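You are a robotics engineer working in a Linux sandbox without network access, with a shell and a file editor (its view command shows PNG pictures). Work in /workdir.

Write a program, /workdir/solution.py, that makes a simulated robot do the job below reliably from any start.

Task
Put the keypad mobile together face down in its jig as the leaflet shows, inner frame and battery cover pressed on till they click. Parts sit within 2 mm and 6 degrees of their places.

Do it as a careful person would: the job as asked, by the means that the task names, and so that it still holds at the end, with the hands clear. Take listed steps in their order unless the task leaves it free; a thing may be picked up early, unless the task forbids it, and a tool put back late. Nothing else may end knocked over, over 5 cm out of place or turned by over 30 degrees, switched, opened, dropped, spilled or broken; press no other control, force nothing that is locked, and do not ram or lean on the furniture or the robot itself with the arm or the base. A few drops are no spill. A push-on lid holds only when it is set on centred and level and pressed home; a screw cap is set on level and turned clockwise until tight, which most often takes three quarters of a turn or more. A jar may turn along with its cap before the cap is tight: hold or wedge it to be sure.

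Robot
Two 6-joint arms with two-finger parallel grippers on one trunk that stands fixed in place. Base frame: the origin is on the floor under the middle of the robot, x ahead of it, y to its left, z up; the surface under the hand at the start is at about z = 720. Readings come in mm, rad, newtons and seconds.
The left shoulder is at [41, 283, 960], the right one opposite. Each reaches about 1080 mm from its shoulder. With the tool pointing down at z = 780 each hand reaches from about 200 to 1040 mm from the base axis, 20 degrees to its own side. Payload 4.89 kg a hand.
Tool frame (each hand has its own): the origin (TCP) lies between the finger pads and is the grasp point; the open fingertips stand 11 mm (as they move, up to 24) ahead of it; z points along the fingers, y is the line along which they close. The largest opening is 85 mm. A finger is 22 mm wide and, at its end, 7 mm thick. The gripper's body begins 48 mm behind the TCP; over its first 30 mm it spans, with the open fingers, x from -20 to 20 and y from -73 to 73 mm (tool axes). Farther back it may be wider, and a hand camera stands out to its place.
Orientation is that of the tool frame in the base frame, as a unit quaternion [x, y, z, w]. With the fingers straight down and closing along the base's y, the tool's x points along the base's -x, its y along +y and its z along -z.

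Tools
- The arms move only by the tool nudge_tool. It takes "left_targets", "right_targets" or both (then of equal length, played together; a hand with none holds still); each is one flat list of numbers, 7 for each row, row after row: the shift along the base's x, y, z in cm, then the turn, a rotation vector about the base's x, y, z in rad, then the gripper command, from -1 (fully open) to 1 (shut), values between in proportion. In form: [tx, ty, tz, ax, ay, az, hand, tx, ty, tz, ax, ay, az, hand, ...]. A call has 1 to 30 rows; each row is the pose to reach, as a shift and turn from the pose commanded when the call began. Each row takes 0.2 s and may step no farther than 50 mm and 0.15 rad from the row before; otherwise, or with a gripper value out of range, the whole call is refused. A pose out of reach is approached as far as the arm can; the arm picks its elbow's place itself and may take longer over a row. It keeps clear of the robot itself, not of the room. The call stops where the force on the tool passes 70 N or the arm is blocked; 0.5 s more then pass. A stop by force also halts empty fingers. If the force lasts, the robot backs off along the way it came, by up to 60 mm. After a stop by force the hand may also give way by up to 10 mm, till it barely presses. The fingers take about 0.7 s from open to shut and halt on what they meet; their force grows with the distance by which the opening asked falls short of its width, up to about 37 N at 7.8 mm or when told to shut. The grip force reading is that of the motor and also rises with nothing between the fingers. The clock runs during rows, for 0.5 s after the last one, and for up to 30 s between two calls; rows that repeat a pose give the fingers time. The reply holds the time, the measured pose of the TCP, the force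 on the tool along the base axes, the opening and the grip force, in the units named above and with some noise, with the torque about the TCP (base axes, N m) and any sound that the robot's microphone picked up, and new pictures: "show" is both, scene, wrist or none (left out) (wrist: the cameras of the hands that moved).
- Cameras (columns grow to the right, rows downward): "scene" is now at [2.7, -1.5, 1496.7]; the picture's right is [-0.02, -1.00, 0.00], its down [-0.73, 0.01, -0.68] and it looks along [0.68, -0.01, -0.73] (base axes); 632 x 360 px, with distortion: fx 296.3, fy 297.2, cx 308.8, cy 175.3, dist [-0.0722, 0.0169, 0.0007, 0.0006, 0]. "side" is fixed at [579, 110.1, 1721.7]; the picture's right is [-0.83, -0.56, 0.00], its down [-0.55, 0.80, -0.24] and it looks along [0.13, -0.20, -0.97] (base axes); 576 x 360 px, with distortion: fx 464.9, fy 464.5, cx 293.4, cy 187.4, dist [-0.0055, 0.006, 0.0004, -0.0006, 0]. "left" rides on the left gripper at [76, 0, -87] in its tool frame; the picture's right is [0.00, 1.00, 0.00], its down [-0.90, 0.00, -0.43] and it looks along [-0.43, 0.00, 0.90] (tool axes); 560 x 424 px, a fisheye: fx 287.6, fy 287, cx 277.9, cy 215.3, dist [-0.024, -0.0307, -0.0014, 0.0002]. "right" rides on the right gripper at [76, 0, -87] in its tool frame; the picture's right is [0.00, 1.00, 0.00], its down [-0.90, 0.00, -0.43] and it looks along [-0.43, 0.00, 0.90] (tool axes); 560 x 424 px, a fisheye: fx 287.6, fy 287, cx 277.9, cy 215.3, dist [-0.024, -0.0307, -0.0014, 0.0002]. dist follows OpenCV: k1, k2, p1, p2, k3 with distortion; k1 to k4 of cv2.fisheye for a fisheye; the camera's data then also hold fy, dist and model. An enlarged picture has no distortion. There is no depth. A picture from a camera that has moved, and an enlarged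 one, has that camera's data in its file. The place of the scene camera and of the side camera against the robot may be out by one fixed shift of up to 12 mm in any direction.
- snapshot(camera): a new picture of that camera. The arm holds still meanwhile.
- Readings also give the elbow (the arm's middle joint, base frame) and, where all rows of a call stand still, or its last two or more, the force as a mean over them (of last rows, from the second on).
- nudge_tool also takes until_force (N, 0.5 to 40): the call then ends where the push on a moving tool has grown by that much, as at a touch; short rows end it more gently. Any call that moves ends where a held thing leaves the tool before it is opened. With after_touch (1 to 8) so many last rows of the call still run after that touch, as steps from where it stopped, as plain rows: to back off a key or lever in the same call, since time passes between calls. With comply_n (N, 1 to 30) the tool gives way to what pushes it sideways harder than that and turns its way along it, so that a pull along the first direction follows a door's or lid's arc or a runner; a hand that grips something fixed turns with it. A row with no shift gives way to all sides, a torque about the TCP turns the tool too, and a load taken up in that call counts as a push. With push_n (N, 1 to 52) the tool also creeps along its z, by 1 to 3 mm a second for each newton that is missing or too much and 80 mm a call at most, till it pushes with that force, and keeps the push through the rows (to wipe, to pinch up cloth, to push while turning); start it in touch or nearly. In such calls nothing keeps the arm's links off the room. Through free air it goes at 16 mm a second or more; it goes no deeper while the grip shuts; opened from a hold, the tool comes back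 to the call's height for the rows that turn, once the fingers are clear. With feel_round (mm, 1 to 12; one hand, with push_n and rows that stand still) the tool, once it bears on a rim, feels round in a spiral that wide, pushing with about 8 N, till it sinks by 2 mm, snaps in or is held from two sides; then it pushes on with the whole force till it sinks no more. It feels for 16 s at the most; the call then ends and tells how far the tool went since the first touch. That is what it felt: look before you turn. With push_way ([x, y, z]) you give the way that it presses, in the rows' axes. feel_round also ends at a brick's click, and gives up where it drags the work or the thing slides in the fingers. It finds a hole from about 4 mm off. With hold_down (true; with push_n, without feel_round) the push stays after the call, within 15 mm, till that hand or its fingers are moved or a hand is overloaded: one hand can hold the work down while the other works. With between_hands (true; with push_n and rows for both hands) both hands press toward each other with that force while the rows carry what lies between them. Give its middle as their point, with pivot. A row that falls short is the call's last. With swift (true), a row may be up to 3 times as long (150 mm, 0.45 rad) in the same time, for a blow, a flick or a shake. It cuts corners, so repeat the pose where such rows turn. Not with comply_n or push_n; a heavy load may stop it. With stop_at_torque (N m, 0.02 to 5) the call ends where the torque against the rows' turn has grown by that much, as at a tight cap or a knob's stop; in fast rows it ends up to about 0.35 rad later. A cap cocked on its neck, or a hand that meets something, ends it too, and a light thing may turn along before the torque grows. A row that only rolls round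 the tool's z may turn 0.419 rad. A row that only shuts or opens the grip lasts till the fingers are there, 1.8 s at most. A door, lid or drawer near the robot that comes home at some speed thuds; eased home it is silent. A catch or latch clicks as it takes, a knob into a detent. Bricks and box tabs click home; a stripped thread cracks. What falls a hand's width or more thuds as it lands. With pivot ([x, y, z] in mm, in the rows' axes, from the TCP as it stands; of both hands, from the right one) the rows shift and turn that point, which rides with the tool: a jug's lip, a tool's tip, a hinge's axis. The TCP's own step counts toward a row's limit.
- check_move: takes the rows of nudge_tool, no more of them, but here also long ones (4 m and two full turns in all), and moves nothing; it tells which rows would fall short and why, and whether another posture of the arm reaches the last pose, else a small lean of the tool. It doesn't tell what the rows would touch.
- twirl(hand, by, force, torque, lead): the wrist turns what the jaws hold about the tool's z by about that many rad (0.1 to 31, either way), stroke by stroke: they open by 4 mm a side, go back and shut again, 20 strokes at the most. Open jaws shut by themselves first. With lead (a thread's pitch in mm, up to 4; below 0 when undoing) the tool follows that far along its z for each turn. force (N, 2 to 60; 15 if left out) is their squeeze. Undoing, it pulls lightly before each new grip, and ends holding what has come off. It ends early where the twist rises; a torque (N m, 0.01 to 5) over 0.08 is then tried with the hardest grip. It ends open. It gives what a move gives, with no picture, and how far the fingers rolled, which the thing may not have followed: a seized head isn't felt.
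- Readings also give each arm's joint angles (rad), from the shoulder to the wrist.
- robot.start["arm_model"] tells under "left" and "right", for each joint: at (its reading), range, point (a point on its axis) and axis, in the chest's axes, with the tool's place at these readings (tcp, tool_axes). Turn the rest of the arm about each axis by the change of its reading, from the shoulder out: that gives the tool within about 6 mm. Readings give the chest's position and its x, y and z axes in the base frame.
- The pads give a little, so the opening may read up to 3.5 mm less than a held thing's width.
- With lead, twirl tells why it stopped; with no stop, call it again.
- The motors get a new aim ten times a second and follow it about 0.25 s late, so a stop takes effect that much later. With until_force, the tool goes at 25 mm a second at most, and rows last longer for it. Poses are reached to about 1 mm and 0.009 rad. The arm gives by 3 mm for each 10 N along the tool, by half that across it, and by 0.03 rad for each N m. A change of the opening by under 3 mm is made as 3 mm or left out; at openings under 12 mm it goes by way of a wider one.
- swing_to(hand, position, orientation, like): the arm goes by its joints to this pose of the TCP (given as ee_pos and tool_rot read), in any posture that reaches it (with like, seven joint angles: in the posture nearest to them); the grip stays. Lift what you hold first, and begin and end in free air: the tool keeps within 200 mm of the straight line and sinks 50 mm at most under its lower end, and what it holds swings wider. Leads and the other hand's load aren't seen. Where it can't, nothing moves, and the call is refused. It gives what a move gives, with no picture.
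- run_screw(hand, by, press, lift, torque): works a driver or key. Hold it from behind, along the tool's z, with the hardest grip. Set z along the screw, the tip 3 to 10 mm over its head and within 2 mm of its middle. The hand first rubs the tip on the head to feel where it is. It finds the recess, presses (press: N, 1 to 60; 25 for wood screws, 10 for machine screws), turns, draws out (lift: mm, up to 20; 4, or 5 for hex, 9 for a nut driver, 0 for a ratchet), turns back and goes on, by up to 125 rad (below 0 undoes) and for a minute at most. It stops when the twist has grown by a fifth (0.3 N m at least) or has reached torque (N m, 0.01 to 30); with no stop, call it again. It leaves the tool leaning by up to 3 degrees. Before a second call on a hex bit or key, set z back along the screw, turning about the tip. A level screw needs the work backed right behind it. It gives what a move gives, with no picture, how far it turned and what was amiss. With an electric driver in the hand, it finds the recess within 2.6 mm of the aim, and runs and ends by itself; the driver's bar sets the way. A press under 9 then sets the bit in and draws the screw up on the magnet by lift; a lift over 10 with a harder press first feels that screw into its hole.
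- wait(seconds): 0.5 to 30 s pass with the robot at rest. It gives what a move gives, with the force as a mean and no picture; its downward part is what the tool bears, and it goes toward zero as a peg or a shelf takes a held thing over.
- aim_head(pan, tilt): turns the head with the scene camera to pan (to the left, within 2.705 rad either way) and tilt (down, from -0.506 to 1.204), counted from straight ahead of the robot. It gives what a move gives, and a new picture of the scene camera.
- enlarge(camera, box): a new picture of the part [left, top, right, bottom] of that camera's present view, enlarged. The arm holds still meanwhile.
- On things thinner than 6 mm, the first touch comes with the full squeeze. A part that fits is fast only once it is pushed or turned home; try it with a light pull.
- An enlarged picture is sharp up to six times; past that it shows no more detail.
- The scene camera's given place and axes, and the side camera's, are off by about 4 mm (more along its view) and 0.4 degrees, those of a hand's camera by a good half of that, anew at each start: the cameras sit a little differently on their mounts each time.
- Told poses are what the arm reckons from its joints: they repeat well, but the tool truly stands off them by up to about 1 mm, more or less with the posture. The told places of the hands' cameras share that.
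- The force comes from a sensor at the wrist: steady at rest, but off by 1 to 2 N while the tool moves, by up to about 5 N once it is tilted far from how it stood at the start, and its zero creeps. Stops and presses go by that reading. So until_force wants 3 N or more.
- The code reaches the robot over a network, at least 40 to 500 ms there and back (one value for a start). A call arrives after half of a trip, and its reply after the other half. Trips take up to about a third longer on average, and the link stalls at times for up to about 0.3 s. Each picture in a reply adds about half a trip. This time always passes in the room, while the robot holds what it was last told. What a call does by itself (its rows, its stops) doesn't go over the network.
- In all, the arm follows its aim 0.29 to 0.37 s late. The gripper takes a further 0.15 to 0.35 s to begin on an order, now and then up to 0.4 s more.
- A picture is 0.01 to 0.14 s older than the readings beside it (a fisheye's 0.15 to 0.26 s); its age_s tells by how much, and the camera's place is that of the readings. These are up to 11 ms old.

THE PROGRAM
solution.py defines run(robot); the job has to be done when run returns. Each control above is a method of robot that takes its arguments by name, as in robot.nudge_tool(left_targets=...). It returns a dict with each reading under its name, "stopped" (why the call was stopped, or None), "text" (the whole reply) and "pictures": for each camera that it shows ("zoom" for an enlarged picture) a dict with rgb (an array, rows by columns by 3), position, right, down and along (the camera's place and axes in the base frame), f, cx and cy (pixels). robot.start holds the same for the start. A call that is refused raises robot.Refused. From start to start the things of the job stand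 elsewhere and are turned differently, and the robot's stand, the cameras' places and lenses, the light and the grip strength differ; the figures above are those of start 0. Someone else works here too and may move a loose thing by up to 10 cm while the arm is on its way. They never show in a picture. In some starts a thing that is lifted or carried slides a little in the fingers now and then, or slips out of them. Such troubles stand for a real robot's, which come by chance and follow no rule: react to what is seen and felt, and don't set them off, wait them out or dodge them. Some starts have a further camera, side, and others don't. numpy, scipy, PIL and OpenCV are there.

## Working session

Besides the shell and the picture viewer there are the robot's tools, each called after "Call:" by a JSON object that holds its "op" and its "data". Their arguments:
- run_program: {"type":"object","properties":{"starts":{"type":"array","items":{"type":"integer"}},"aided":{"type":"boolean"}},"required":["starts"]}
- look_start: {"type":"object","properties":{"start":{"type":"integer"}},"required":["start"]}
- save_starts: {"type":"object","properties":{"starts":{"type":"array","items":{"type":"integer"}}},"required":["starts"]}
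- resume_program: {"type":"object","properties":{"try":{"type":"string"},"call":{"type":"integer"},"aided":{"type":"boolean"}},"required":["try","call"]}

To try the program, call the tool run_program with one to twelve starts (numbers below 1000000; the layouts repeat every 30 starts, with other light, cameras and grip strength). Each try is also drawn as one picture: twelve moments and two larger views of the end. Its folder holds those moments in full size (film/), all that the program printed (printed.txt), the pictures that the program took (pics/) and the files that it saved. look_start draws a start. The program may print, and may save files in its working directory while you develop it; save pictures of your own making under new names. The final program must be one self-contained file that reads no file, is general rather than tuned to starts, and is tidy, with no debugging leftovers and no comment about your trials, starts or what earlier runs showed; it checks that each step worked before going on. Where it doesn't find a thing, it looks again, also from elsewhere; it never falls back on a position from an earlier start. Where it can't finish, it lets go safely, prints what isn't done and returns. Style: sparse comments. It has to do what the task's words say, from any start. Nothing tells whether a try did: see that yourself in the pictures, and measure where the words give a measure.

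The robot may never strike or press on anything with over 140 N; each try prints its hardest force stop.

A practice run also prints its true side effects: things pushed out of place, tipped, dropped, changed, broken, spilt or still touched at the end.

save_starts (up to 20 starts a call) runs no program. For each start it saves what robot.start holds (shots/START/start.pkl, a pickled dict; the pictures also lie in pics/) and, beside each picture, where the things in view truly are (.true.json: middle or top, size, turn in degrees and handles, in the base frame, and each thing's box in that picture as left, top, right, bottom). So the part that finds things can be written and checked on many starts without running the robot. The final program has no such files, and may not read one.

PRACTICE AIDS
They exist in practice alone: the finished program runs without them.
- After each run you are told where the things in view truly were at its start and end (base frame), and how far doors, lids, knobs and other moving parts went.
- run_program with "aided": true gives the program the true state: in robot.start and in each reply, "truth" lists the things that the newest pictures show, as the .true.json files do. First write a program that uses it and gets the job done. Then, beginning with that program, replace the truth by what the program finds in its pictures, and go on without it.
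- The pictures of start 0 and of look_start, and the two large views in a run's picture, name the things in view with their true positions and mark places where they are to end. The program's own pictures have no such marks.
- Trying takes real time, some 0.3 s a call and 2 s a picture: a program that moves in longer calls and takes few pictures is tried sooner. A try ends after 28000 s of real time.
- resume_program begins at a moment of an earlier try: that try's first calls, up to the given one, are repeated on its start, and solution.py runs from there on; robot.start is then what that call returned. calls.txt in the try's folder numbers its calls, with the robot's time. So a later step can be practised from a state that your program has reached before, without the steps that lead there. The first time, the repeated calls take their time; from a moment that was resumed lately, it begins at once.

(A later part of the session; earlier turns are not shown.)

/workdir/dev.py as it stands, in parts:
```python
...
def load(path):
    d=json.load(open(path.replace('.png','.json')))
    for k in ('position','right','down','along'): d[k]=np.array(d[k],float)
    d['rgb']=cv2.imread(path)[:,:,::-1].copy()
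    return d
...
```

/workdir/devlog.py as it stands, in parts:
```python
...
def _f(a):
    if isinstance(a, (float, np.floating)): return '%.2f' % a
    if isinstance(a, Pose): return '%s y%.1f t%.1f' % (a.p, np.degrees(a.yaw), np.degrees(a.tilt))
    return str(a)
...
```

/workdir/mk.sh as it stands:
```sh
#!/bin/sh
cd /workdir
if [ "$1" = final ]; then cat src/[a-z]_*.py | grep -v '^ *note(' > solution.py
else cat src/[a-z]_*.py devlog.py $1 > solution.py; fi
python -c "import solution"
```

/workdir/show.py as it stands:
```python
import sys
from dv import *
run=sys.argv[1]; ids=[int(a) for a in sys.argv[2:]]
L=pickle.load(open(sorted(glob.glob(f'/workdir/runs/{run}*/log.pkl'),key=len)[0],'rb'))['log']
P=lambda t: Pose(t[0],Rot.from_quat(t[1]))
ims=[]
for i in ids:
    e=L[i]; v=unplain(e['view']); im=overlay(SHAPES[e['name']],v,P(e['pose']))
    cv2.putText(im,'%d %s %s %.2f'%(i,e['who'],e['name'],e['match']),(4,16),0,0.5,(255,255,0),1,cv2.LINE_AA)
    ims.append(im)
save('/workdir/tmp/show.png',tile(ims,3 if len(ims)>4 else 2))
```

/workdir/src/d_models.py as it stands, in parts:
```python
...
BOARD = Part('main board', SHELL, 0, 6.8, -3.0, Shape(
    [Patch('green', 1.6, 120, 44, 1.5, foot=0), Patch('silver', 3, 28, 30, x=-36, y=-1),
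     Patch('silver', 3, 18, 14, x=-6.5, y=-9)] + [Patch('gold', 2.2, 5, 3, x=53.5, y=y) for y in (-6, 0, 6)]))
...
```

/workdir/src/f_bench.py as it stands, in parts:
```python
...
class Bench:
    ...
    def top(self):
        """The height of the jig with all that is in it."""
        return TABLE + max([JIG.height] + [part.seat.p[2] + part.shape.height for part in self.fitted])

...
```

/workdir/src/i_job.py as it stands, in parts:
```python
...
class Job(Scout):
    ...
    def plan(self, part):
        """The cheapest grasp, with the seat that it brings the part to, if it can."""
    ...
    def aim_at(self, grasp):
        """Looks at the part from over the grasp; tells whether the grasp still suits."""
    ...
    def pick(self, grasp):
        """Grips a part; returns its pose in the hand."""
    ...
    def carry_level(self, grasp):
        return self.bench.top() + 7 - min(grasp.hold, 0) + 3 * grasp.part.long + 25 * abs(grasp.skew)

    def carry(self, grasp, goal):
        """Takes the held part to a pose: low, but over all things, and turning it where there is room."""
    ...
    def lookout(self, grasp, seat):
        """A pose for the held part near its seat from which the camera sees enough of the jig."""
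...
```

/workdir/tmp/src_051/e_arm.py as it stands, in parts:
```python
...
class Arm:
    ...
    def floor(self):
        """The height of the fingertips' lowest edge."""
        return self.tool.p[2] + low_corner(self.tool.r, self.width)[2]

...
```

Call:
{"op": "resume_program", "data": {"try": "051_start38", "call": 121}}

```text
start 38: the program ran to its end; ended at 882 s after 247 calls; force stops 0; side effects: none; picture: runs/053_start38/film.png
truly, at the start (base frame, mm): blue front shell middle [761.0, 57.0, 725.0], turned -90.0 degrees; red earpiece middle [921.0, -201.0, 722.0], turned -23.0 degrees; silver charging socket middle [678.0, -87.0, 722.0], turned -79.0 degrees; white display middle [967.0, 168.0, 722.0], turned -176.0 degrees; grey keypad middle [889.0, 154.0, 723.0], turned 95.0 degrees; green main board middle [935.0, -10.0, 730.0], turned -90.0 degrees; yellow torch lamp middle [736.0, -49.0, 723.0], turned -1.0 degrees; black phone camera middle [775.0, -39.0, 723.0], turned -137.0 degrees; gold vibration motor middle [698.0, -41.0, 723.0], turned 41.0 degrees; orange ringer middle [853.0, -182.0, 723.0], turned 103.0 degrees; keypad mobile battery middle [981.0, 84.0, 723.0], turned 173.0 degrees; grey inner frame middle [655.0, -169.0, 725.0], turned -178.0 degrees; blue battery cover middle [668.0, 224.0, 724.0], turned 167.0 degrees; brown mailer right inner wall middle [722.0, 367.0, 721.0], turned to 0.0 degrees (shut 90.0, open 0.0); brown mailer right wall top middle [722.0, 399.0, 721.0], turned to 0.0 degrees (shut 90.0, open 0.0); return label middle [873.0, 305.0, 795.0], turned -90.0 degrees
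truly, at the end (base frame, mm): blue front shell middle [840.0, -30.0, 741.0], turned -90.0 degrees; red earpiece middle [839.0, 24.0, 740.0], turned -90.0 degrees; silver charging socket middle [678.0, -87.0, 722.0], turned -79.0 degrees; white display middle [967.0, 168.0, 722.0], turned -176.0 degrees; grey keypad middle [889.0, 154.0, 723.0], turned 95.0 degrees; green main board middle [935.0, -10.0, 730.0], turned -90.0 degrees; yellow torch lamp middle [736.0, -49.0, 723.0], turned -1.0 degrees; black phone camera middle [775.0, -36.0, 723.0], turned -136.0 degrees; gold vibration motor middle [698.0, -41.0, 723.0], turned 41.0 degrees; orange ringer middle [853.0, -182.0, 723.0], turned 103.0 degrees; keypad mobile battery middle [981.0, 84.0, 723.0], turned 173.0 degrees; grey inner frame middle [655.0, -169.0, 725.0], turned -178.0 degrees; blue battery cover middle [668.0, 224.0, 724.0], turned 167.0 degrees; brown mailer front wall middle [636.0, 560.0, 721.0], turned to 0.0 degrees (shut 90.0, open 0.0); brown mailer right front ear middle [637.0, 440.0, 721.0], turned to -0.0 degrees (shut 90.0, open 0.0); brown mailer left front ear middle [637.0, 680.0, 721.0], turned to -0.0 degrees (shut 90.0, open 0.0)
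truly, parts that move: brown mailer right inner wall turns from 90 (shut) to 0 (open) degrees: 0 at the start, 0 to 0 on the way, 0 at the end; brown mailer right wall top turns from 90 (shut) to 0 (open) degrees: 0 at the start, 0 to 0 on the way, 0 at the end; brown mailer front wall turns from 90 (shut) to 0 (open) degrees: 0 at the start, 0 to 0 on the way, 0 at the end; brown mailer right front ear turns from 90 (shut) to 0 (open) degrees: -0 at the start, -0 to -0 on the way, -0 at the end; brown mailer left front ear turns from 90 (shut) to 0 (open) degrees: -0 at the start, -0 to -0 on the way, -0 at the end
Trying again, as the earpiece slipped out of the fingers.
Trying again, as the earpiece slipped out of the fingers.
Trying again, as the fingers missed the earpiece.
The mobile is assembled.
real 750s cpu 108s
```

```bash
cd /workdir && grep -v "spot#.*\(locate\|search\|sight\)" runs/053_start38/notes.txt | cut -c1-150 | head -80; python show.py 051_start35 47 48 50 52 54 56
```

```text
[121] == earpiece
[121] -- find earpiece
[132] examined earpiece 0 [852.73 -60.79 737.19] y-170.3 t13.3 0.98 like 0.33 0.29 marks 1.00 1.00 True
[138] dragged [-12.66   5.36   0.  ] [-12.96   5.64  -1.1 ] 740.87
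[139] -- find earpiece
[151] examined earpiece 0 [953.48  80.64 733.51] y-7.0 t25.0 0.55 like 0.59 0.30 marks 0.32 0.50 False
[151] examined earpiece 1 [964.38  54.5  676.95] y-89.3 t5.2 0.39 like 0.15 0.00 marks 0.21 0.00 False
[151] examined earpiece 2 [934.62  72.15 760.58] y-7.5 t2.6 0.40 like 0.00 0.00 marks 0.17 0.02 False
[151] examined earpiece 3 [952.69  65.77 721.92] y-4.6 t3.5 0.43 like 0.00 0.83 marks 0.11 0.08 True
[160] examined earpiece 0 [838.57 -55.71 736.27] y-171.1 t0.7 0.93 like 0.34 0.18 marks 1.00 1.00 True
[160] plan 69.76 right False q 3 lean 0.00 shift -7.50 skew 0.00
[164]   spot#48 aim_at earpiece [838.62 -55.39 736.29] y-170.9 t0.7 d [0.04 0.32 0.02] m 1.00
[168] gripped 8.70 h 1.45 floor 737.57
[171]   STOP stopped in row 6 (right hand): the held thing left the tool; the commanded pose is now the measured one
[171] TROUBLE the earpiece slipped out of the fingers
[174] -- find earpiece
[185] examined earpiece 0 [777.78 -40.76 718.64] y66.3 t3.2 0.53 like 0.17 0.18 marks 0.41 0.26 False
[185] examined earpiece 1 [783.28 -39.02 723.84] y-21.6 t3.5 0.61 like 0.56 0.48 marks 0.09 0.25 True
[185] examined earpiece 2 [785.15 -39.88 721.02] y-21.9 t1.4 0.90 like 0.87 0.60 marks 0.23 0.09 True
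[185] examined earpiece 3 [788.21 -38.76 711.6 ] y-22.6 t10.8 0.77 like 0.82 0.74 marks 0.31 0.07 False
[185] plan_roll 100 24.61 None
[185] plan 61.88 right False q 0 lean 0.00 shift -7.50 skew 0.00
[189]   spot#77 aim_at earpiece/2 [785.11 -40.06 719.97] y-21.9 t0.0 d [-0.04 -0.18 -0.03] m 0.91
[193] gripped 17.90 h 0.51 floor 720.10
[200] plan_roll 10 0 ('right', 0, 54)
[202]   spot#78 aim_at earpiece/2 [730.88  -0.18 719.95] y-90.1 t0.0 d [ 0.77  0.25 -0.05] m 0.94
[203]   spot#79 roll earpiece [730.79  -2.87 724.49] y89.2 t92.0 d [-0.08 -0.19 -0.01] m 0.85
[203] face 0.85 1.00
[207] gripped 17.90 h 0.62 floor 719.87
[211] rolled [ 0.29 -0.42  0.21]
[213] -- find earpiece
[224] examined earpiece 0 [731.2   -1.86 720.44] y-90.2 t0.6 0.94 like 0.99 0.95 marks 1.00 1.00 True
[224] plan 13.29 right True q 0 lean 0.00 shift -7.50 skew 0.00
[228]   spot#96 aim_at earpiece [731.41  -2.16 720.  ] y-90.1 t0.0 d [ 0.22 -0.29 -0.  ] m 1.00
[233] gripped 17.90 h 0.82 floor 720.00
[234]   spot#97 in_hand earpiece [731.41  -2.28 720.  ] y-90.2 t0.0 d [0.06 0.09 0.  ] m 0.88
[238]   STOP stopped in row 3 (right hand): the held thing left the tool; the commanded pose is now the measured one
[238] TROUBLE the earpiece slipped out of the fingers
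[241] -- find earpiece
[252] examined earpiece 0 [834.07   3.01 738.15] y-102.1 t2.0 0.97 like 0.18 0.18 marks 1.00 1.00 True
[258] dragged [ 6.1  -8.43  0.  ] [ 6.37 -8.14  0.2 ] 742.82
[259] -- find earpiece
[271] examined earpiece 0 [965.22  77.36 702.77] y-7.0 t2.7 0.48 like 0.55 0.68 marks 0.22 0.08 False
[271] examined earpiece 1 [958.68  74.92 719.99] y-7.3 t16.3 0.73 like 0.71 0.68 marks 0.25 0.19 False
[271] examined earpiece 2 [987.44  92.36 685.58] y-96.8 t11.5 0.75 like 0.00 0.00 marks 0.04 0.25 False
[271] examined earpiece 3 [959.94  95.04 723.37] y-10.2 t11.3 0.63 like 0.71 0.98 marks 0.08 0.34 True
[279] examined earpiece 0 [840.17  -4.94 738.16] y-101.9 t0.3 0.84 like 0.16 0.15 marks 1.00 1.00 True
[279] plan 120.19 left False q 0 lean 0.00 shift 0.00 skew 0.00
[284]   spot#146 aim_at earpiece [840.37  -5.03 738.2 ] y-101.9 t0.3 d [ 0.2  -0.08  0.03] m 1.00
[289]   STOP stopped in row 3 (left hand): the held thing left the tool; the commanded pose is now the measured one
[290] gripped 9.50 h 4.71 floor 740.16
[291] TROUBLE the fingers missed the earpiece
[291] plan 120.19 left False q 2 lean 0.00 shift 0.00 skew 0.00
[296]   spot#147 aim_at earpiece [834.43  -3.52 738.17] y-102.0 t0.3 d [-5.93  1.5   0.01] m 1.00
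[302] dragged [ 5.73 -1.9   0.  ] [ 5.94 -1.89  0.  ] 742.98
[303] -- find earpiece
[314] examined earpiece 0 [971.38  82.97 688.05] y-7.1 t21.7 0.39 like 0.49 0.82 marks 0.17 0.11 False
[314] examined earpiece 1 [961.94  97.67 718.82] y-7.3 t13.7 0.79 like 0.66 0.70 marks 0.18 0.19 False
[314] examined earpiece 2 [980.92  94.53 690.74] y-97.2 t12.0 0.60 like 0.00 0.06 marks 0.05 0.30 False
[314] examined earpiece 3 [947.55  88.85 740.78] y-7.9 t5.2 0.51 like 0.60 0.98 marks 0.07 0.20 False
[322] examined earpiece 0 [840.15  -4.72 738.23] y-102.0 t0.2 0.97 like 0.15 0.15 marks 1.00 1.00 True
[322] plan 150.28 left False q 1 lean 0.00 shift 0.00 skew 0.00
[326]   spot#180 aim_at earpiece [840.01  -4.71 738.24] y-101.9 t0.2 d [-0.13  0.01  0.01] m 1.00
[330] gripped 8.70 h 1.46 floor 738.33
[337] plan 13.29 left True q 2 lean 0.00 shift -7.50 skew 0.00
[341]   spot#181 aim_at earpiece [730.02  -0.66 720.02] y-90.2 t0.0 d [-0.1  -0.23  0.02] m 1.00
[345] gripped 17.90 h 1.42 floor 720.13
[346]   spot#182 in_hand earpiece [730.34  -0.65 720.13] y-90.0 t0.0 d [ 0.02 -0.19  0.  ] m 0.93
[351]   guide [-0.06  0.4   0.19] y0.1 t0.0 0.72
[353]   spot#184 in_hand earpiece [840.14  23.24 752.84] y-90.0 t0.0 d [-0.01  0.02  0.01] m 0.93
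[353] slid [-0.02 -0.01  0.01] y0.0 t0.1
[356] proud earpiece [-0.18 -0.09  1.  ]
[357] rubbed earpiece [-0.48  0.31  0.9 ]
[362] first 0.29
[365]   guide [-0.12 -0.23  0.22] y-0.1 t0.0 0.80
[365]   spot#186 check earpiece [839.76  24.16 738.43] y-90.0 t0.1 d [-0.34  0.01  0.04] m 0.96
[365] sits earpiece [-0.01 -0.34  0.33] y0.2 t0.0 high 0.29 m 0.96
```

View /workdir/tmp/show.png

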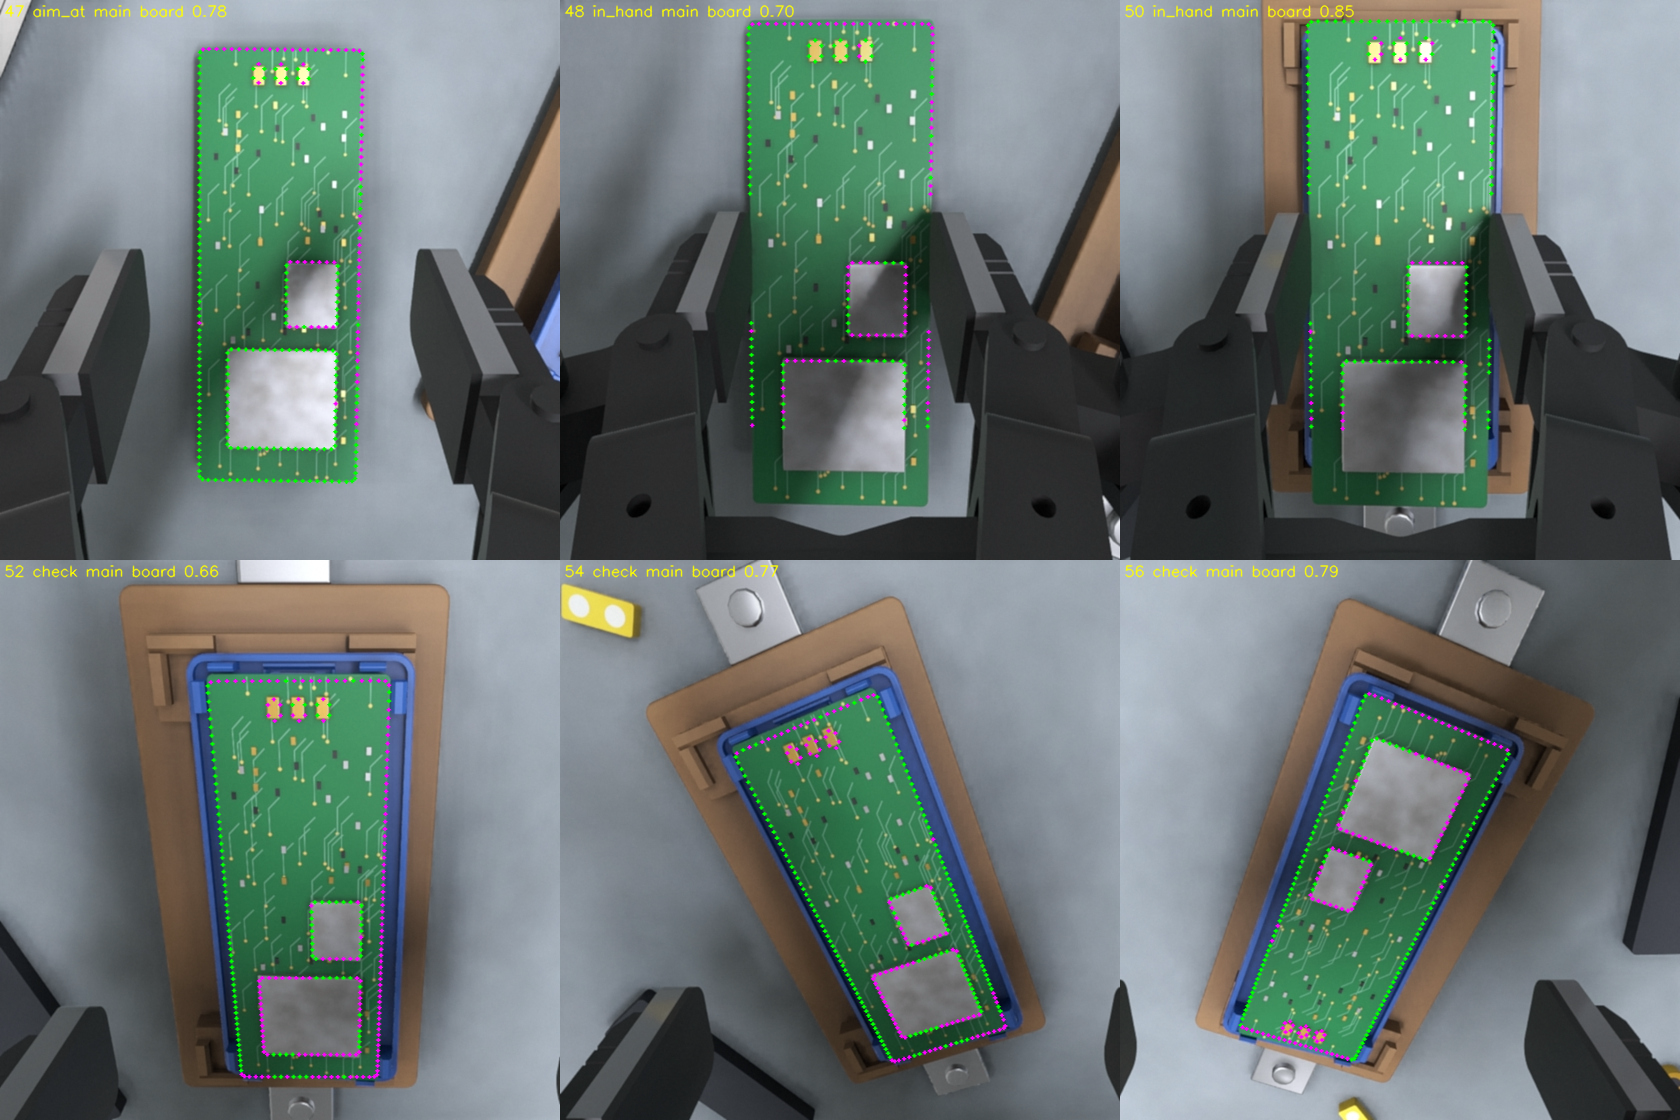

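```bash
cd /workdir && sed -n '/== earpiece/,/== main board/p' runs/051_start35/notes.txt | cut -c1-130 | grep -v "plan\|aim_at\|in_hand\|slid"; grep "spot#49" runs/051_start35/notes.txt; python show.py 051_start35 45 49 51
```

```text
[98] == earpiece
[106] gripped 18.20 h 1.36 floor 720.08
[112]   spot#24 sight jig [840.4  -79.62 720.18] y-89.9 t0.0 d [0.16 0.05 0.18] m 1.00
[112]   guide [-0.03  0.03  0.06] y-0.0 t0.0 0.81
[116] proud earpiece [-0.21  0.31  1.11]
[117] rubbed earpiece [0.49 0.41 1.21]
[122] first 0.50
[125]   spot#26 sight jig [840.22 -79.61 720.22] y-90.0 t0.0 d [-0.02  0.05  0.22] m 1.00
[125]   guide [-0.29 -0.5   0.29] y0.0 t0.0 0.92
[125]   spot#27 check earpiece [839.9  -25.07 738.55] y-90.0 t0.0 d [ 0.23 -0.13  0.01] m 0.95
[125] sits earpiece [0.13 0.23 0.51] y-0.1 t0.0 high 0.50 m 0.95
[125] == charging socket
[133] gripped 13.90 h 1.00 floor 719.94
[139]   spot#30 sight jig [840.41 -79.14 720.14] y-90.0 t0.0 d [0.17 0.53 0.14] m 1.00
[139]   guide [-0.36 -0.4   0.23] y-0.0 t0.0 0.94
[143] proud charging socket [ 0.19 -0.46  1.34]
[144] rubbed charging socket [-0.21 -0.46  1.34]
[149] first 0.51
[152]   spot#32 sight jig [840.29 -79.46 720.15] y-90.0 t0.0 d [0.05 0.2  0.15] m 0.97
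[152]   guide [-0.27 -0.23  0.16] y-0.1 t0.0 0.79
[152]   spot#33 check charging socket [ 839.66 -133.97  738.34] y-90.2 t0.1 d [-0.37  0.22 -0.02] m 0.97
[152] sits charging socket [-0.22 -0.37  0.5 ] y-0.2 t0.0 high 0.51 m 0.97
[152] == display
[161] gripped 36.00 h 0.84 floor 720.20
[167]   spot#36 sight jig [840.29 -79.87 720.25] y-90.0 t0.0 d [ 0.05 -0.21  0.25] m 1.00
[167]   guide [-0.27 -0.19 -0.02] y-0.1 t0.0 0.52
[171] proud display [-0.6  -0.11  2.16]
[172] rubbed display [-1.   -0.41  1.96]
[177] first 0.33
[180]   spot#38 sight jig [840.26 -79.63 720.2 ] y-90.0 t0.0 d [0.02 0.04 0.2 ] m 1.00
[180]   guide [ 0.21 -0.51  0.14] y0.0 t0.0 0.79
[180]   spot#39 check display [839.48 -54.82 738.43] y-90.2 t0.3 d [-0.24  0.02  0.28] m 0.99
[180] sits display [-0.02 -0.24  0.61] y-0.3 t0.3 high 0.33 m 0.99
[180] == keypad
[189] gripped 38.30 h 0.08 floor 720.50
[208] gripped 38.30 h 2.68 floor 720.20
[214]   spot#43 sight jig [840.46 -79.44 720.1 ] y-90.0 t0.0 d [0.22 0.23 0.1 ] m 1.00
[214]   guide [ 0.39 -0.31  0.08] y0.1 t0.0 0.85
[219] proud keypad [-0.24 -0.09  0.73]
[220] rubbed keypad [-0.24  0.41  0.63]
[225] first 0.40
[228]   spot#45 sight jig [840.37 -79.48 720.11] y-90.0 t0.0 d [0.14 0.19 0.11] m 1.00
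[228]   guide [-0.1  -0.38  0.16] y-0.0 t0.0 0.92
[228]   spot#46 check keypad [ 839.63 -102.03  737.07] y-89.9 t0.3 d [-0.38  0.35 -0.31] m 0.98
[228] sits keypad [-0.35 -0.38  0.09] y0.1 t0.3 high 0.40 m 0.98
[228] == main board
[246]   spot#49 sight jig [839.64 -79.97 720.24] y-89.9 t0.0 d [-0.6  -0.31  0.24] m 1.00
```

View /workdir/tmp/show.png

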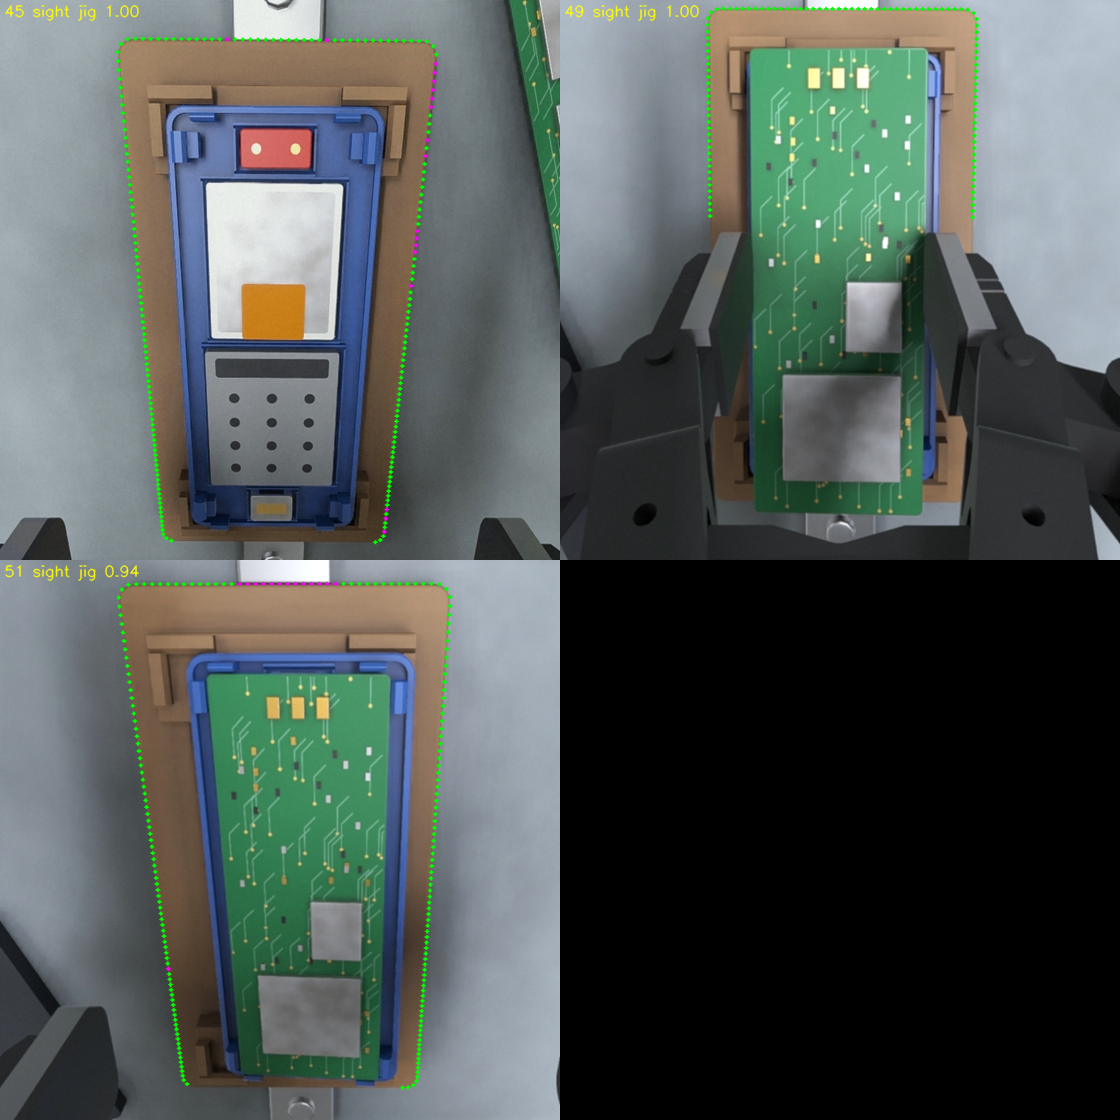

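```bash
cd /workdir && sed -n '226,248p' runs/051_start35/calls.txt | cut -c1-220; cat > tmp/e6.py <<'E'
RESUME=('051_start35',228)
def experiment(job):
    part=BOARD; bench=job.bench
    rows=Arm.rows
    def rows2(self,poses,**k):
        r=rows(self,poses,**k)
        t=self.robot.snapshot(camera='scene').get('truth') or []
        print(self.side,len(poses),_f(self.tool),'floor %.1f'%self.floor(),'w',self.width,[(x.get('name','')[:16],x.get('middle'),x.get('turn')) for x in t if 'shell' in x.get('name','') or 'board' in x.get('name','')])
        return r
    Arm.rows=rows2
    grasp,seat=job.plan(part); job.aim_at(grasp); held=job.pick(grasp)
    job.carry(grasp, job.lookout(grasp, seat))
    print('top',bench.top(),'level',job.carry_level(grasp))
E
./mk.sh tmp/e6.py; python - <<'E'
import json,glob
print(json.load(open(sorted(glob.glob('/workdir/shots/*/pics/*scene.true.json'))[0]))[:1] if glob.glob('/workdir/shots/*/pics/*scene.true.json') else glob.glob('/workdir/shots/0/*'))
E
```

```text
226 490.8 s nudge_tool
227 492.5 s nudge_tool
228 492.6 s enlarge
229 495.7 s nudge_tool
230 500.4 s nudge_tool
231 505.5 s nudge_tool
232 506.5 s nudge_tool
233 509.7 s nudge_tool
234 509.7 s enlarge
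235 512.5 s nudge_tool
236 516.8 s nudge_tool
237 518.0 s nudge_tool
238 519.1 s nudge_tool
239 520.3 s nudge_tool
240 522.2 s nudge_tool
241 522.2 s enlarge
242 523.5 s nudge_tool
243 524.7 s nudge_tool
244 526.2 s nudge_tool
245 527.4 s nudge_tool
246 527.4 s enlarge
247 528.7 s nudge_tool
248 528.8 s enlargeTraceback (most recent call last):
  File "<stdin>", line 2, in <module>
KeyError: slice(None, 1, None)
```

Call:
{"op": "resume_program", "data": {"try": "051_start35", "call": 228, "aided": true}}

```text
start 35: the program ran to its end; ended at 526 s after 28 calls; force stops 0; side effects: kp board is still touched; picture: runs/054_start35/film.png
truly, at the start (base frame, mm): blue front shell middle [752.0, -8.0, 725.0], turned -93.0 degrees; red earpiece middle [610.0, -65.0, 722.0], turned 10.0 degrees; silver charging socket middle [624.0, 132.0, 722.0], turned -29.0 degrees; white display middle [586.0, -2.0, 722.0], turned -76.0 degrees; grey keypad middle [916.0, 95.0, 723.0], turned -156.0 degrees; green main board middle [935.0, -24.0, 730.0], turned -68.0 degrees; yellow torch lamp middle [880.0, -187.0, 723.0], turned 54.0 degrees; black phone camera middle [844.0, -224.0, 723.0], turned -79.0 degrees; orange ringer middle [632.0, -123.0, 723.0], turned 177.0 degrees; keypad mobile battery middle [815.0, -338.0, 723.0], turned 37.0 degrees; grey inner frame middle [686.0, -258.0, 725.0], turned 34.0 degrees; blue battery cover middle [675.0, 90.0, 724.0], turned -90.0 degrees; brown mailer right front ear middle [637.0, 390.0, 721.0], turned to -0.0 degrees (shut 90.0, open 0.0); brown mailer right inner wall middle [722.0, 317.0, 721.0], turned to 0.0 degrees (shut 90.0, open 0.0); brown mailer right wall top middle [722.0, 349.0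, 721.0], turned to 0.0 degrees (shut 90.0, open 0.0); brown mailer right outer wall middle [722.0, 382.0, 721.0], turned to -0.0 degrees (shut 90.0, open 0.0)
truly, at the end (base frame, mm): blue front shell middle [839.0, -80.0, 741.0], turned -90.0 degrees; red earpiece middle [840.0, -26.0, 740.0], turned 90.0 degrees; silver charging socket middle [839.0, -135.0, 740.0], turned -90.0 degrees; white display middle [839.0, -55.0, 740.0], turned -90.0 degrees; grey keypad middle [839.0, -103.0, 740.0], turned -90.0 degrees; green main board middle [841.0, -80.0, 761.0], turned -90.0 degrees; black phone camera middle [844.0, -224.0, 723.0], turned -79.0 degrees; orange ringer middle [632.0, -123.0, 723.0], turned 177.0 degrees; keypad mobile battery middle [815.0, -338.0, 723.0], turned 37.0 degrees; grey inner frame middle [686.0, -258.0, 725.0], turned 34.0 degrees; blue battery cover middle [675.0, 90.0, 724.0], turned -90.0 degrees; main board rest middle [935.0, -24.0, 724.0], turned -68.0 degrees; keypad mobile leaflet middle [1123.0, -21.0, 853.0], turned -90.0 degrees; return label middle [873.0, 255.0, 795.0], turned -90.0 degrees; label feeder middle [916.0, 255.0, 757.0], turned -90.0 degrees; brown mailer right inner wall middle [722.0, 317.0, 721.0], turned to 0.0 degrees (shut 90.0, open 0.0)
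truly, parts that move: brown mailer right front ear turns from 90 (shut) to 0 (open) degrees: -0 at the start, -0 to -0 on the way, -0 at the end; brown mailer right inner wall turns from 90 (shut) to 0 (open) degrees: 0 at the start, 0 to 0 on the way, 0 at the end; brown mailer right wall top turns from 90 (shut) to 0 (open) degrees: 0 at the start, 0 to 0 on the way, 0 at the end; brown mailer right outer wall turns from 90 (shut) to 0 (open) degrees: -0 at the start, -0 to -0 on the way, -0 at the end; brown mailer right back ear turns from 90 (shut) to 0 (open) degrees: 0 at the start, 0 to 0 on the way, 0 at the end; brown mailer front wall turns from 90 (shut) to 0 (open) degrees: 0 at the start, 0 to 0 on the way, 0 at the end; brown mailer left front ear turns from 90 (shut) to 0 (open) degrees: -0 at the start, -0 to -0 on the way, -0 at the end
right 1 [ 840.17 -102.27  849.84] y90.3 t179.7 floor 838.3 w 85.1 [('blue front shell', None, None), ('green main board', None, None)]
right 19 [ 379.47 -519.67  999.54] y-179.8 t179.7 floor 988.0 w 85.1 [('blue front shell', None, None), ('green main board', None, None)]
left 22 [910.23   2.77 856.52] y-72.1 t159.1 floor 832.9 w 53.1 [('blue front shell', None, None), ('green main board', None, None)]
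left 1 [933.93 -20.13 849.42] y-67.2 t158.3 floor 825.8 w 53.1 [('blue front shell', None, None), ('green main board', None, None)]
left 3 [933.63 -20.93 795.52] y-67.1 t158.0 floor 771.9 w 53.1 [('blue front shell', None, None), ('green main board', None, None)]
left 3 [934.63 -22.03 758.12] y-67.7 t158.0 floor 734.5 w 53.1 [('blue front shell', None, None), ('green main board', None, None)]
left 20 [934.73 -22.23 744.02] y-67.6 t157.9 floor 720.4 w 53.1 [('blue front shell', None, None), ('green main board', None, None)]
left 2 [934.63 -21.93 750.02] y-67.7 t158.0 floor 726.4 w 53.1 [('blue front shell', None, None), ('green main board', None, None)]
left 3 [934.63 -21.93 750.22] y-67.7 t158.0 floor 725.2 w 43.9 [('blue front shell', None, None), ('green main board', None, None)]
left 2 [934.53 -22.13 780.92] y-67.7 t158.0 floor 755.9 w 43.9 [('blue front shell', None, None), ('green main board', None, None), ('main board rest', None, None)]
left 2 [906.03 -39.13 781.02] y-67.7 t158.1 floor 756.0 w 43.9 [('blue front shell', None, None), ('green main board', None, None)]
left 4 [840.53 -78.63 781.62] y-89.9 t158.1 floor 756.6 w 43.9 [('blue front shell', None, None), ('green main board', None, None), ('main board rest', None, None)]
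left 2 [840.53 -78.83 781.42] y-89.9 t158.1 floor 756.4 w 43.9 [('blue front shell', None, None), ('green main board', None, None), ('main board rest', None, None)]
top 746.0 level 759.0
real 55s cpu 3s
```

```bash
cd /workdir && cat > tmp/e6.py <<'E'
RESUME=('051_start35',228)
def experiment(job):
    r=job.arms[0].robot
    print(r.start['text'][:600])
    r.enlarge(camera='left',box=[100,40,460,380])
E
./mk.sh tmp/e6.py
```

```text
(no output)
```

Call:
{"op": "resume_program", "data": {"try": "051_start35", "call": 243}}

```text
start 35: the program ran to its end; ended at 525 s after 1 calls; force stops 0; side effects: kp board is still touched; picture: runs/055_start35/film.png
truly, at the start (base frame, mm): blue front shell middle [752.0, -8.0, 725.0], turned -93.0 degrees; red earpiece middle [610.0, -65.0, 722.0], turned 10.0 degrees; silver charging socket middle [624.0, 132.0, 722.0], turned -29.0 degrees; white display middle [586.0, -2.0, 722.0], turned -76.0 degrees; grey keypad middle [916.0, 95.0, 723.0], turned -156.0 degrees; green main board middle [935.0, -24.0, 730.0], turned -68.0 degrees; yellow torch lamp middle [880.0, -187.0, 723.0], turned 54.0 degrees; black phone camera middle [844.0, -224.0, 723.0], turned -79.0 degrees; orange ringer middle [632.0, -123.0, 723.0], turned 177.0 degrees; keypad mobile battery middle [815.0, -338.0, 723.0], turned 37.0 degrees; grey inner frame middle [686.0, -258.0, 725.0], turned 34.0 degrees; blue battery cover middle [675.0, 90.0, 724.0], turned -90.0 degrees; brown mailer right front ear middle [637.0, 390.0, 721.0], turned to -0.0 degrees (shut 90.0, open 0.0); brown mailer right inner wall middle [722.0, 317.0, 721.0], turned to 0.0 degrees (shut 90.0, open 0.0); brown mailer right wall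 top middle [722.0, 349.0, 721.0], turned to 0.0 degrees (shut 90.0, open 0.0); brown mailer right outer wall middle [722.0, 382.0, 721.0], turned to -0.0 degrees (shut 90.0, open 0.0)
truly, at the end (base frame, mm): blue front shell middle [839.0, -80.0, 741.0], turned -90.0 degrees; silver charging socket middle [839.0, -135.0, 740.0], turned -90.0 degrees; white display middle [839.0, -55.0, 740.0], turned -90.0 degrees; grey keypad middle [839.0, -103.0, 740.0], turned -90.0 degrees; green main board middle [907.0, -41.0, 762.0], turned -68.0 degrees; yellow torch lamp middle [880.0, -187.0, 723.0], turned 54.0 degrees; black phone camera middle [844.0, -224.0, 723.0], turned -79.0 degrees; gold vibration motor middle [994.0, -118.0, 723.0], turned 80.0 degrees; orange ringer middle [632.0, -123.0, 723.0], turned 177.0 degrees; keypad mobile battery middle [815.0, -338.0, 723.0], turned 37.0 degrees; grey inner frame middle [686.0, -258.0, 725.0], turned 34.0 degrees; blue battery cover middle [675.0, 90.0, 724.0], turned -90.0 degrees; main board rest middle [935.0, -24.0, 724.0], turned -68.0 degrees; keypad mobile leaflet middle [1123.0, -21.0, 853.0], turned -90.0 degrees; label feeder middle [916.0, 255.0, 757.0], turned -90.0 degrees; return label middle [873.0, 255.0, 795.0], turned -90.0 degrees
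truly, parts that move: brown mailer right front ear turns from 90 (shut) to 0 (open) degrees: -0 at the start, -0 to -0 on the way, -0 at the end; brown mailer right inner wall turns from 90 (shut) to 0 (open) degrees: 0 at the start, 0 to 0 on the way, 0 at the end; brown mailer right wall top turns from 90 (shut) to 0 (open) degrees: 0 at the start, 0 to 0 on the way, 0 at the end; brown mailer right outer wall turns from 90 (shut) to 0 (open) degrees: -0 at the start, -0 to -0 on the way, -0 at the end; brown mailer front wall turns from 90 (shut) to 0 (open) degrees: 0 at the start, 0 to 0 on the way, 0 at the end; brown mailer left front ear turns from 90 (shut) to 0 (open) degrees: -0 at the start, -0 to -0 on the way, -0 at the end
time_s: 524.7
left_ee_pos: [906.3, -37.9, 781.4]
left_tool_rot: [0.815, -0.547, 0.16, 0.103]
left_wrist_force: [1.3, 0.6, -0.3]
left_wrist_torque: [-0.09, 0.17, -0.12]
left_width: 43.9
left_finger_force: 18.6
left_joint angles: [0.283, 1.281, 0.0, 0.548, 2.08, 1.279, 2.279]
left_elbow: [449.1, 300.0, 1081.1]
right_ee_pos: [379.2, -519.6, 999.2]
right_tool_rot: [-0.003, 1.0, 0.0, 0.0]
right_wrist_force: [0.1, 0.4, 0.1]
right_wrist_torque: [-0.05, 0.01, 0.04]
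right_width: 85.1
right_finger_force: 0.1
right_joint angles: [-0.714, -0.412, 0.0, 2.262, 1.85, 1.571, -0.721]
right_elbow: [-63.9, -303.
real 2s cpu 1s
```

Call:
{"op": "resume_program", "data": {"try": "051_start35", "call": 244}}

```text
start 35: the program ran to its end; ended at 526 s after 1 calls; force stops 0; side effects: kp board is still touched; picture: runs/056_start35/film.png
truly, at the start (base frame, mm): blue front shell middle [752.0, -8.0, 725.0], turned -93.0 degrees; red earpiece middle [610.0, -65.0, 722.0], turned 10.0 degrees; silver charging socket middle [624.0, 132.0, 722.0], turned -29.0 degrees; white display middle [586.0, -2.0, 722.0], turned -76.0 degrees; grey keypad middle [916.0, 95.0, 723.0], turned -156.0 degrees; green main board middle [935.0, -24.0, 730.0], turned -68.0 degrees; yellow torch lamp middle [880.0, -187.0, 723.0], turned 54.0 degrees; black phone camera middle [844.0, -224.0, 723.0], turned -79.0 degrees; orange ringer middle [632.0, -123.0, 723.0], turned 177.0 degrees; keypad mobile battery middle [815.0, -338.0, 723.0], turned 37.0 degrees; grey inner frame middle [686.0, -258.0, 725.0], turned 34.0 degrees; blue battery cover middle [675.0, 90.0, 724.0], turned -90.0 degrees; brown mailer right front ear middle [637.0, 390.0, 721.0], turned to -0.0 degrees (shut 90.0, open 0.0); brown mailer right inner wall middle [722.0, 317.0, 721.0], turned to 0.0 degrees (shut 90.0, open 0.0); brown mailer right wall top middle [722.0, 349.0, 721.0], turned to 0.0 degrees (shut 90.0, open 0.0); brown mailer right outer wall middle [722.0, 382.0, 721.0], turned to -0.0 degrees (shut 90.0, open 0.0)
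truly, at the end (base frame, mm): blue front shell middle [839.0, -80.0, 741.0], turned -90.0 degrees; silver charging socket middle [839.0, -135.0, 740.0], turned -90.0 degrees; white display middle [839.0, -55.0, 740.0], turned -90.0 degrees; grey keypad middle [839.0, -103.0, 740.0], turned -90.0 degrees; green main board middle [841.0, -81.0, 761.0], turned -90.0 degrees; yellow torch lamp middle [880.0, -187.0, 723.0], turned 54.0 degrees; black phone camera middle [844.0, -224.0, 723.0], turned -79.0 degrees; gold vibration motor middle [994.0, -118.0, 723.0], turned 80.0 degrees; orange ringer middle [632.0, -123.0, 723.0], turned 177.0 degrees; keypad mobile battery middle [815.0, -338.0, 723.0], turned 37.0 degrees; grey inner frame middle [686.0, -258.0, 725.0], turned 34.0 degrees; blue battery cover middle [675.0, 90.0, 724.0], turned -90.0 degrees; main board rest middle [935.0, -24.0, 724.0], turned -68.0 degrees; keypad mobile leaflet middle [1123.0, -21.0, 853.0], turned -90.0 degrees; return label middle [873.0, 255.0, 795.0], turned -90.0 degrees; label feeder middle [916.0, 255.0, 757.0], turned -90.0 degrees
truly, parts that move: brown mailer right front ear turns from 90 (shut) to 0 (open) degrees: -0 at the start, -0 to -0 on the way, -0 at the end; brown mailer right inner wall turns from 90 (shut) to 0 (open) degrees: 0 at the start, 0 to 0 on the way, 0 at the end; brown mailer right wall top turns from 90 (shut) to 0 (open) degrees: 0 at the start, 0 to 0 on the way, 0 at the end; brown mailer right outer wall turns from 90 (shut) to 0 (open) degrees: -0 at the start, -0 to -0 on the way, -0 at the end
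time_s: 526.2
left_ee_pos: [841.0, -78.0, 781.3]
left_tool_rot: [0.695, -0.694, 0.135, 0.131]
left_wrist_force: [0.7, -0.1, -0.3]
left_wrist_torque: [0.0, 0.08, -0.07]
left_width: 43.9
left_finger_force: 18.6
left_joint angles: [0.33, 1.206, 0.0, 0.672, 2.014, 1.215, 1.927]
left_elbow: [433.1, 285.0, 1111.1]
right_ee_pos: [379.2, -519.7, 999.2]
right_tool_rot: [-0.003, 1.0, 0.0, 0.0]
right_wrist_force: [0.4, 0.4, 0.0]
right_wrist_torque: [-0.05, 0.06, 0.03]
right_width: 85.1
right_finger_force: 0.1
right_joint angles: [-0.714, -0.412, 0.0, 2.264, 1.85, 1.571, -0.721]
right_elbow: [-63.9, -303.
real 2s cpu 1s
```

```bash
cd /workdir && python - <<'E'
import cv2,glob,numpy as np
ims=[]
for r in ('055','056'):
    f=sorted(glob.glob(f'runs/{r}_start35/pics/*zoom*.png'))[-1]; im=cv2.imread(f); ims.append(cv2.resize(im,(640,680)))
cv2.imwrite('tmp/a.png',np.hstack(ims))
E
```

```text
(no output)
```

View /workdir/tmp/a.png

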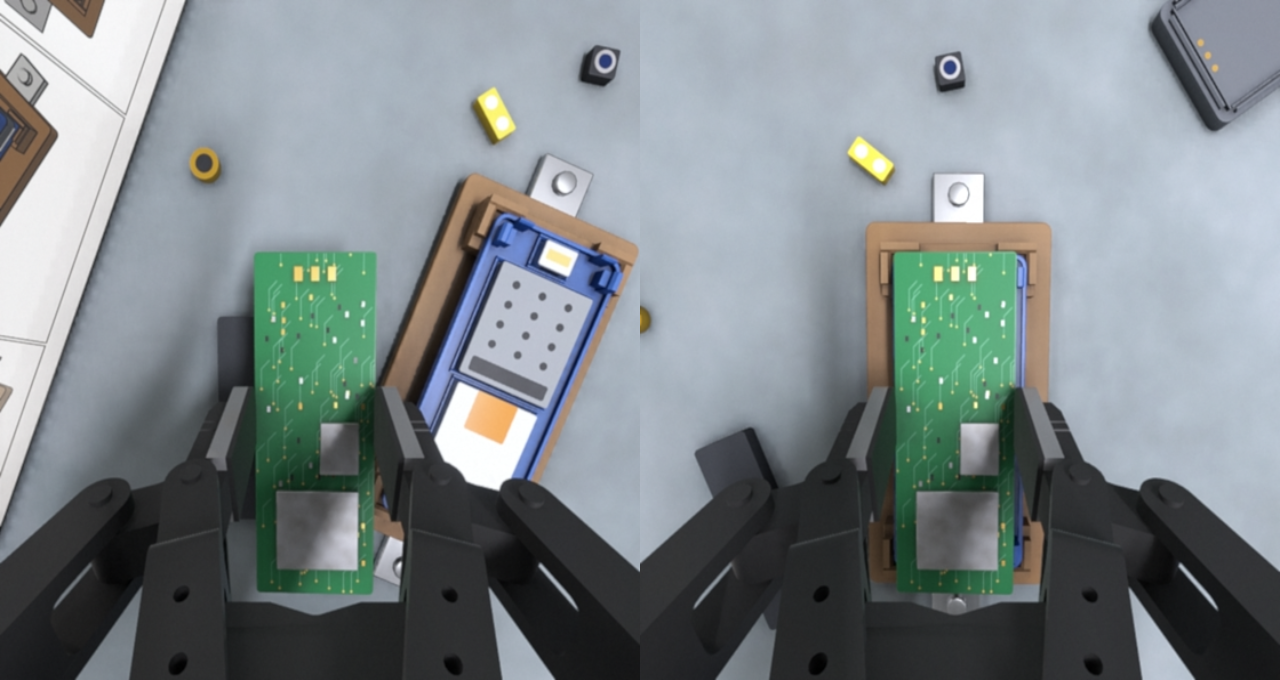

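Call:
{"op": "resume_program", "data": {"try": "051_start35", "call": 253}}

```text
start 35: the program ran to its end; ended at 542 s after 1 calls; force stops 0; side effects: none; picture: runs/057_start35/film.png
truly, at the start (base frame, mm): blue front shell middle [752.0, -8.0, 725.0], turned -93.0 degrees; red earpiece middle [610.0, -65.0, 722.0], turned 10.0 degrees; silver charging socket middle [624.0, 132.0, 722.0], turned -29.0 degrees; white display middle [586.0, -2.0, 722.0], turned -76.0 degrees; grey keypad middle [916.0, 95.0, 723.0], turned -156.0 degrees; green main board middle [935.0, -24.0, 730.0], turned -68.0 degrees; yellow torch lamp middle [880.0, -187.0, 723.0], turned 54.0 degrees; black phone camera middle [844.0, -224.0, 723.0], turned -79.0 degrees; orange ringer middle [632.0, -123.0, 723.0], turned 177.0 degrees; keypad mobile battery middle [815.0, -338.0, 723.0], turned 37.0 degrees; grey inner frame middle [686.0, -258.0, 725.0], turned 34.0 degrees; blue battery cover middle [675.0, 90.0, 724.0], turned -90.0 degrees; brown mailer right front ear middle [637.0, 390.0, 721.0], turned to -0.0 degrees (shut 90.0, open 0.0); brown mailer right inner wall middle [722.0, 317.0, 721.0], turned to 0.0 degrees (shut 90.0, open 0.0); brown mailer right wall top middle [722.0, 349.0, 721.0], turned to 0.0 degrees (shut 90.0, open 0.0); brown mailer right outer wall middle [722.0, 382.0, 721.0], turned to -0.0 degrees (shut 90.0, open 0.0)
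truly, at the end (base frame, mm): blue front shell middle [836.0, -80.0, 743.0], turned -90.0 degrees; silver charging socket middle [837.0, -135.0, 742.0], turned -90.0 degrees; white display middle [837.0, -55.0, 742.0], turned -90.0 degrees; grey keypad middle [836.0, -103.0, 742.0], turned -90.0 degrees; green main board middle [837.0, -80.0, 747.0], turned -90.0 degrees; yellow torch lamp middle [880.0, -187.0, 723.0], turned 54.0 degrees; black phone camera middle [844.0, -224.0, 723.0], turned -79.0 degrees; gold vibration motor middle [994.0, -118.0, 723.0], turned 80.0 degrees; orange ringer middle [632.0, -123.0, 723.0], turned 177.0 degrees; keypad mobile battery middle [815.0, -338.0, 723.0], turned 37.0 degrees; grey inner frame middle [686.0, -258.0, 725.0], turned 34.0 degrees; blue battery cover middle [675.0, 90.0, 724.0], turned -90.0 degrees; main board rest middle [935.0, -24.0, 724.0], turned -68.0 degrees; keypad mobile leaflet middle [1123.0, -21.0, 853.0], turned -90.0 degrees; return label middle [873.0, 255.0, 795.0], turned -90.0 degrees; label feeder middle [916.0, 255.0, 757.0], turned -90.0 degrees
truly, parts that move: brown mailer right front ear turns from 90 (shut) to 0 (open) degrees: -0 at the start, -0 to -0 on the way, -0 at the end; brown mailer right inner wall turns from 90 (shut) to 0 (open) degrees: 0 at the start, 0 to 0 on the way, 0 at the end; brown mailer right wall top turns from 90 (shut) to 0 (open) degrees: 0 at the start, 0 to 0 on the way, 0 at the end; brown mailer right outer wall turns from 90 (shut) to 0 (open) degrees: -0 at the start, -0 to -0 on the way, -0 at the end
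time_s: 542.0
left_ee_pos: [840.3, -77.3, 776.5]
left_tool_rot: [-0.694, 0.695, -0.139, -0.129]
left_wrist_force: [0.1, -0.3, -0.6]
left_wrist_torque: [-0.01, -0.01, -0.04]
left_width: 49.2
left_finger_force: 0.1
left_joint angles: [0.33, 1.204, 0.0, 0.693, 2.04, 1.216, 1.925]
left_elbow: [433.1, 285.0, 1113.1]
right_ee_pos: [379.3, -519.6, 999.2]
right_tool_rot: [-0.003, 1.0, 0.0, 0.0]
right_wrist_force: [0.4, 0.1, -0.3]
right_wrist_torque: [-0.01, 0.05, 0.04]
right_width: 85.1
right_finger_force: 0.1
right_joint angles: [-0.714, -0.412, 0.0, 2.264, 1.85, 1.571, -0.721]
right_elbow: [-63.9, -
real 1s cpu 1s
```

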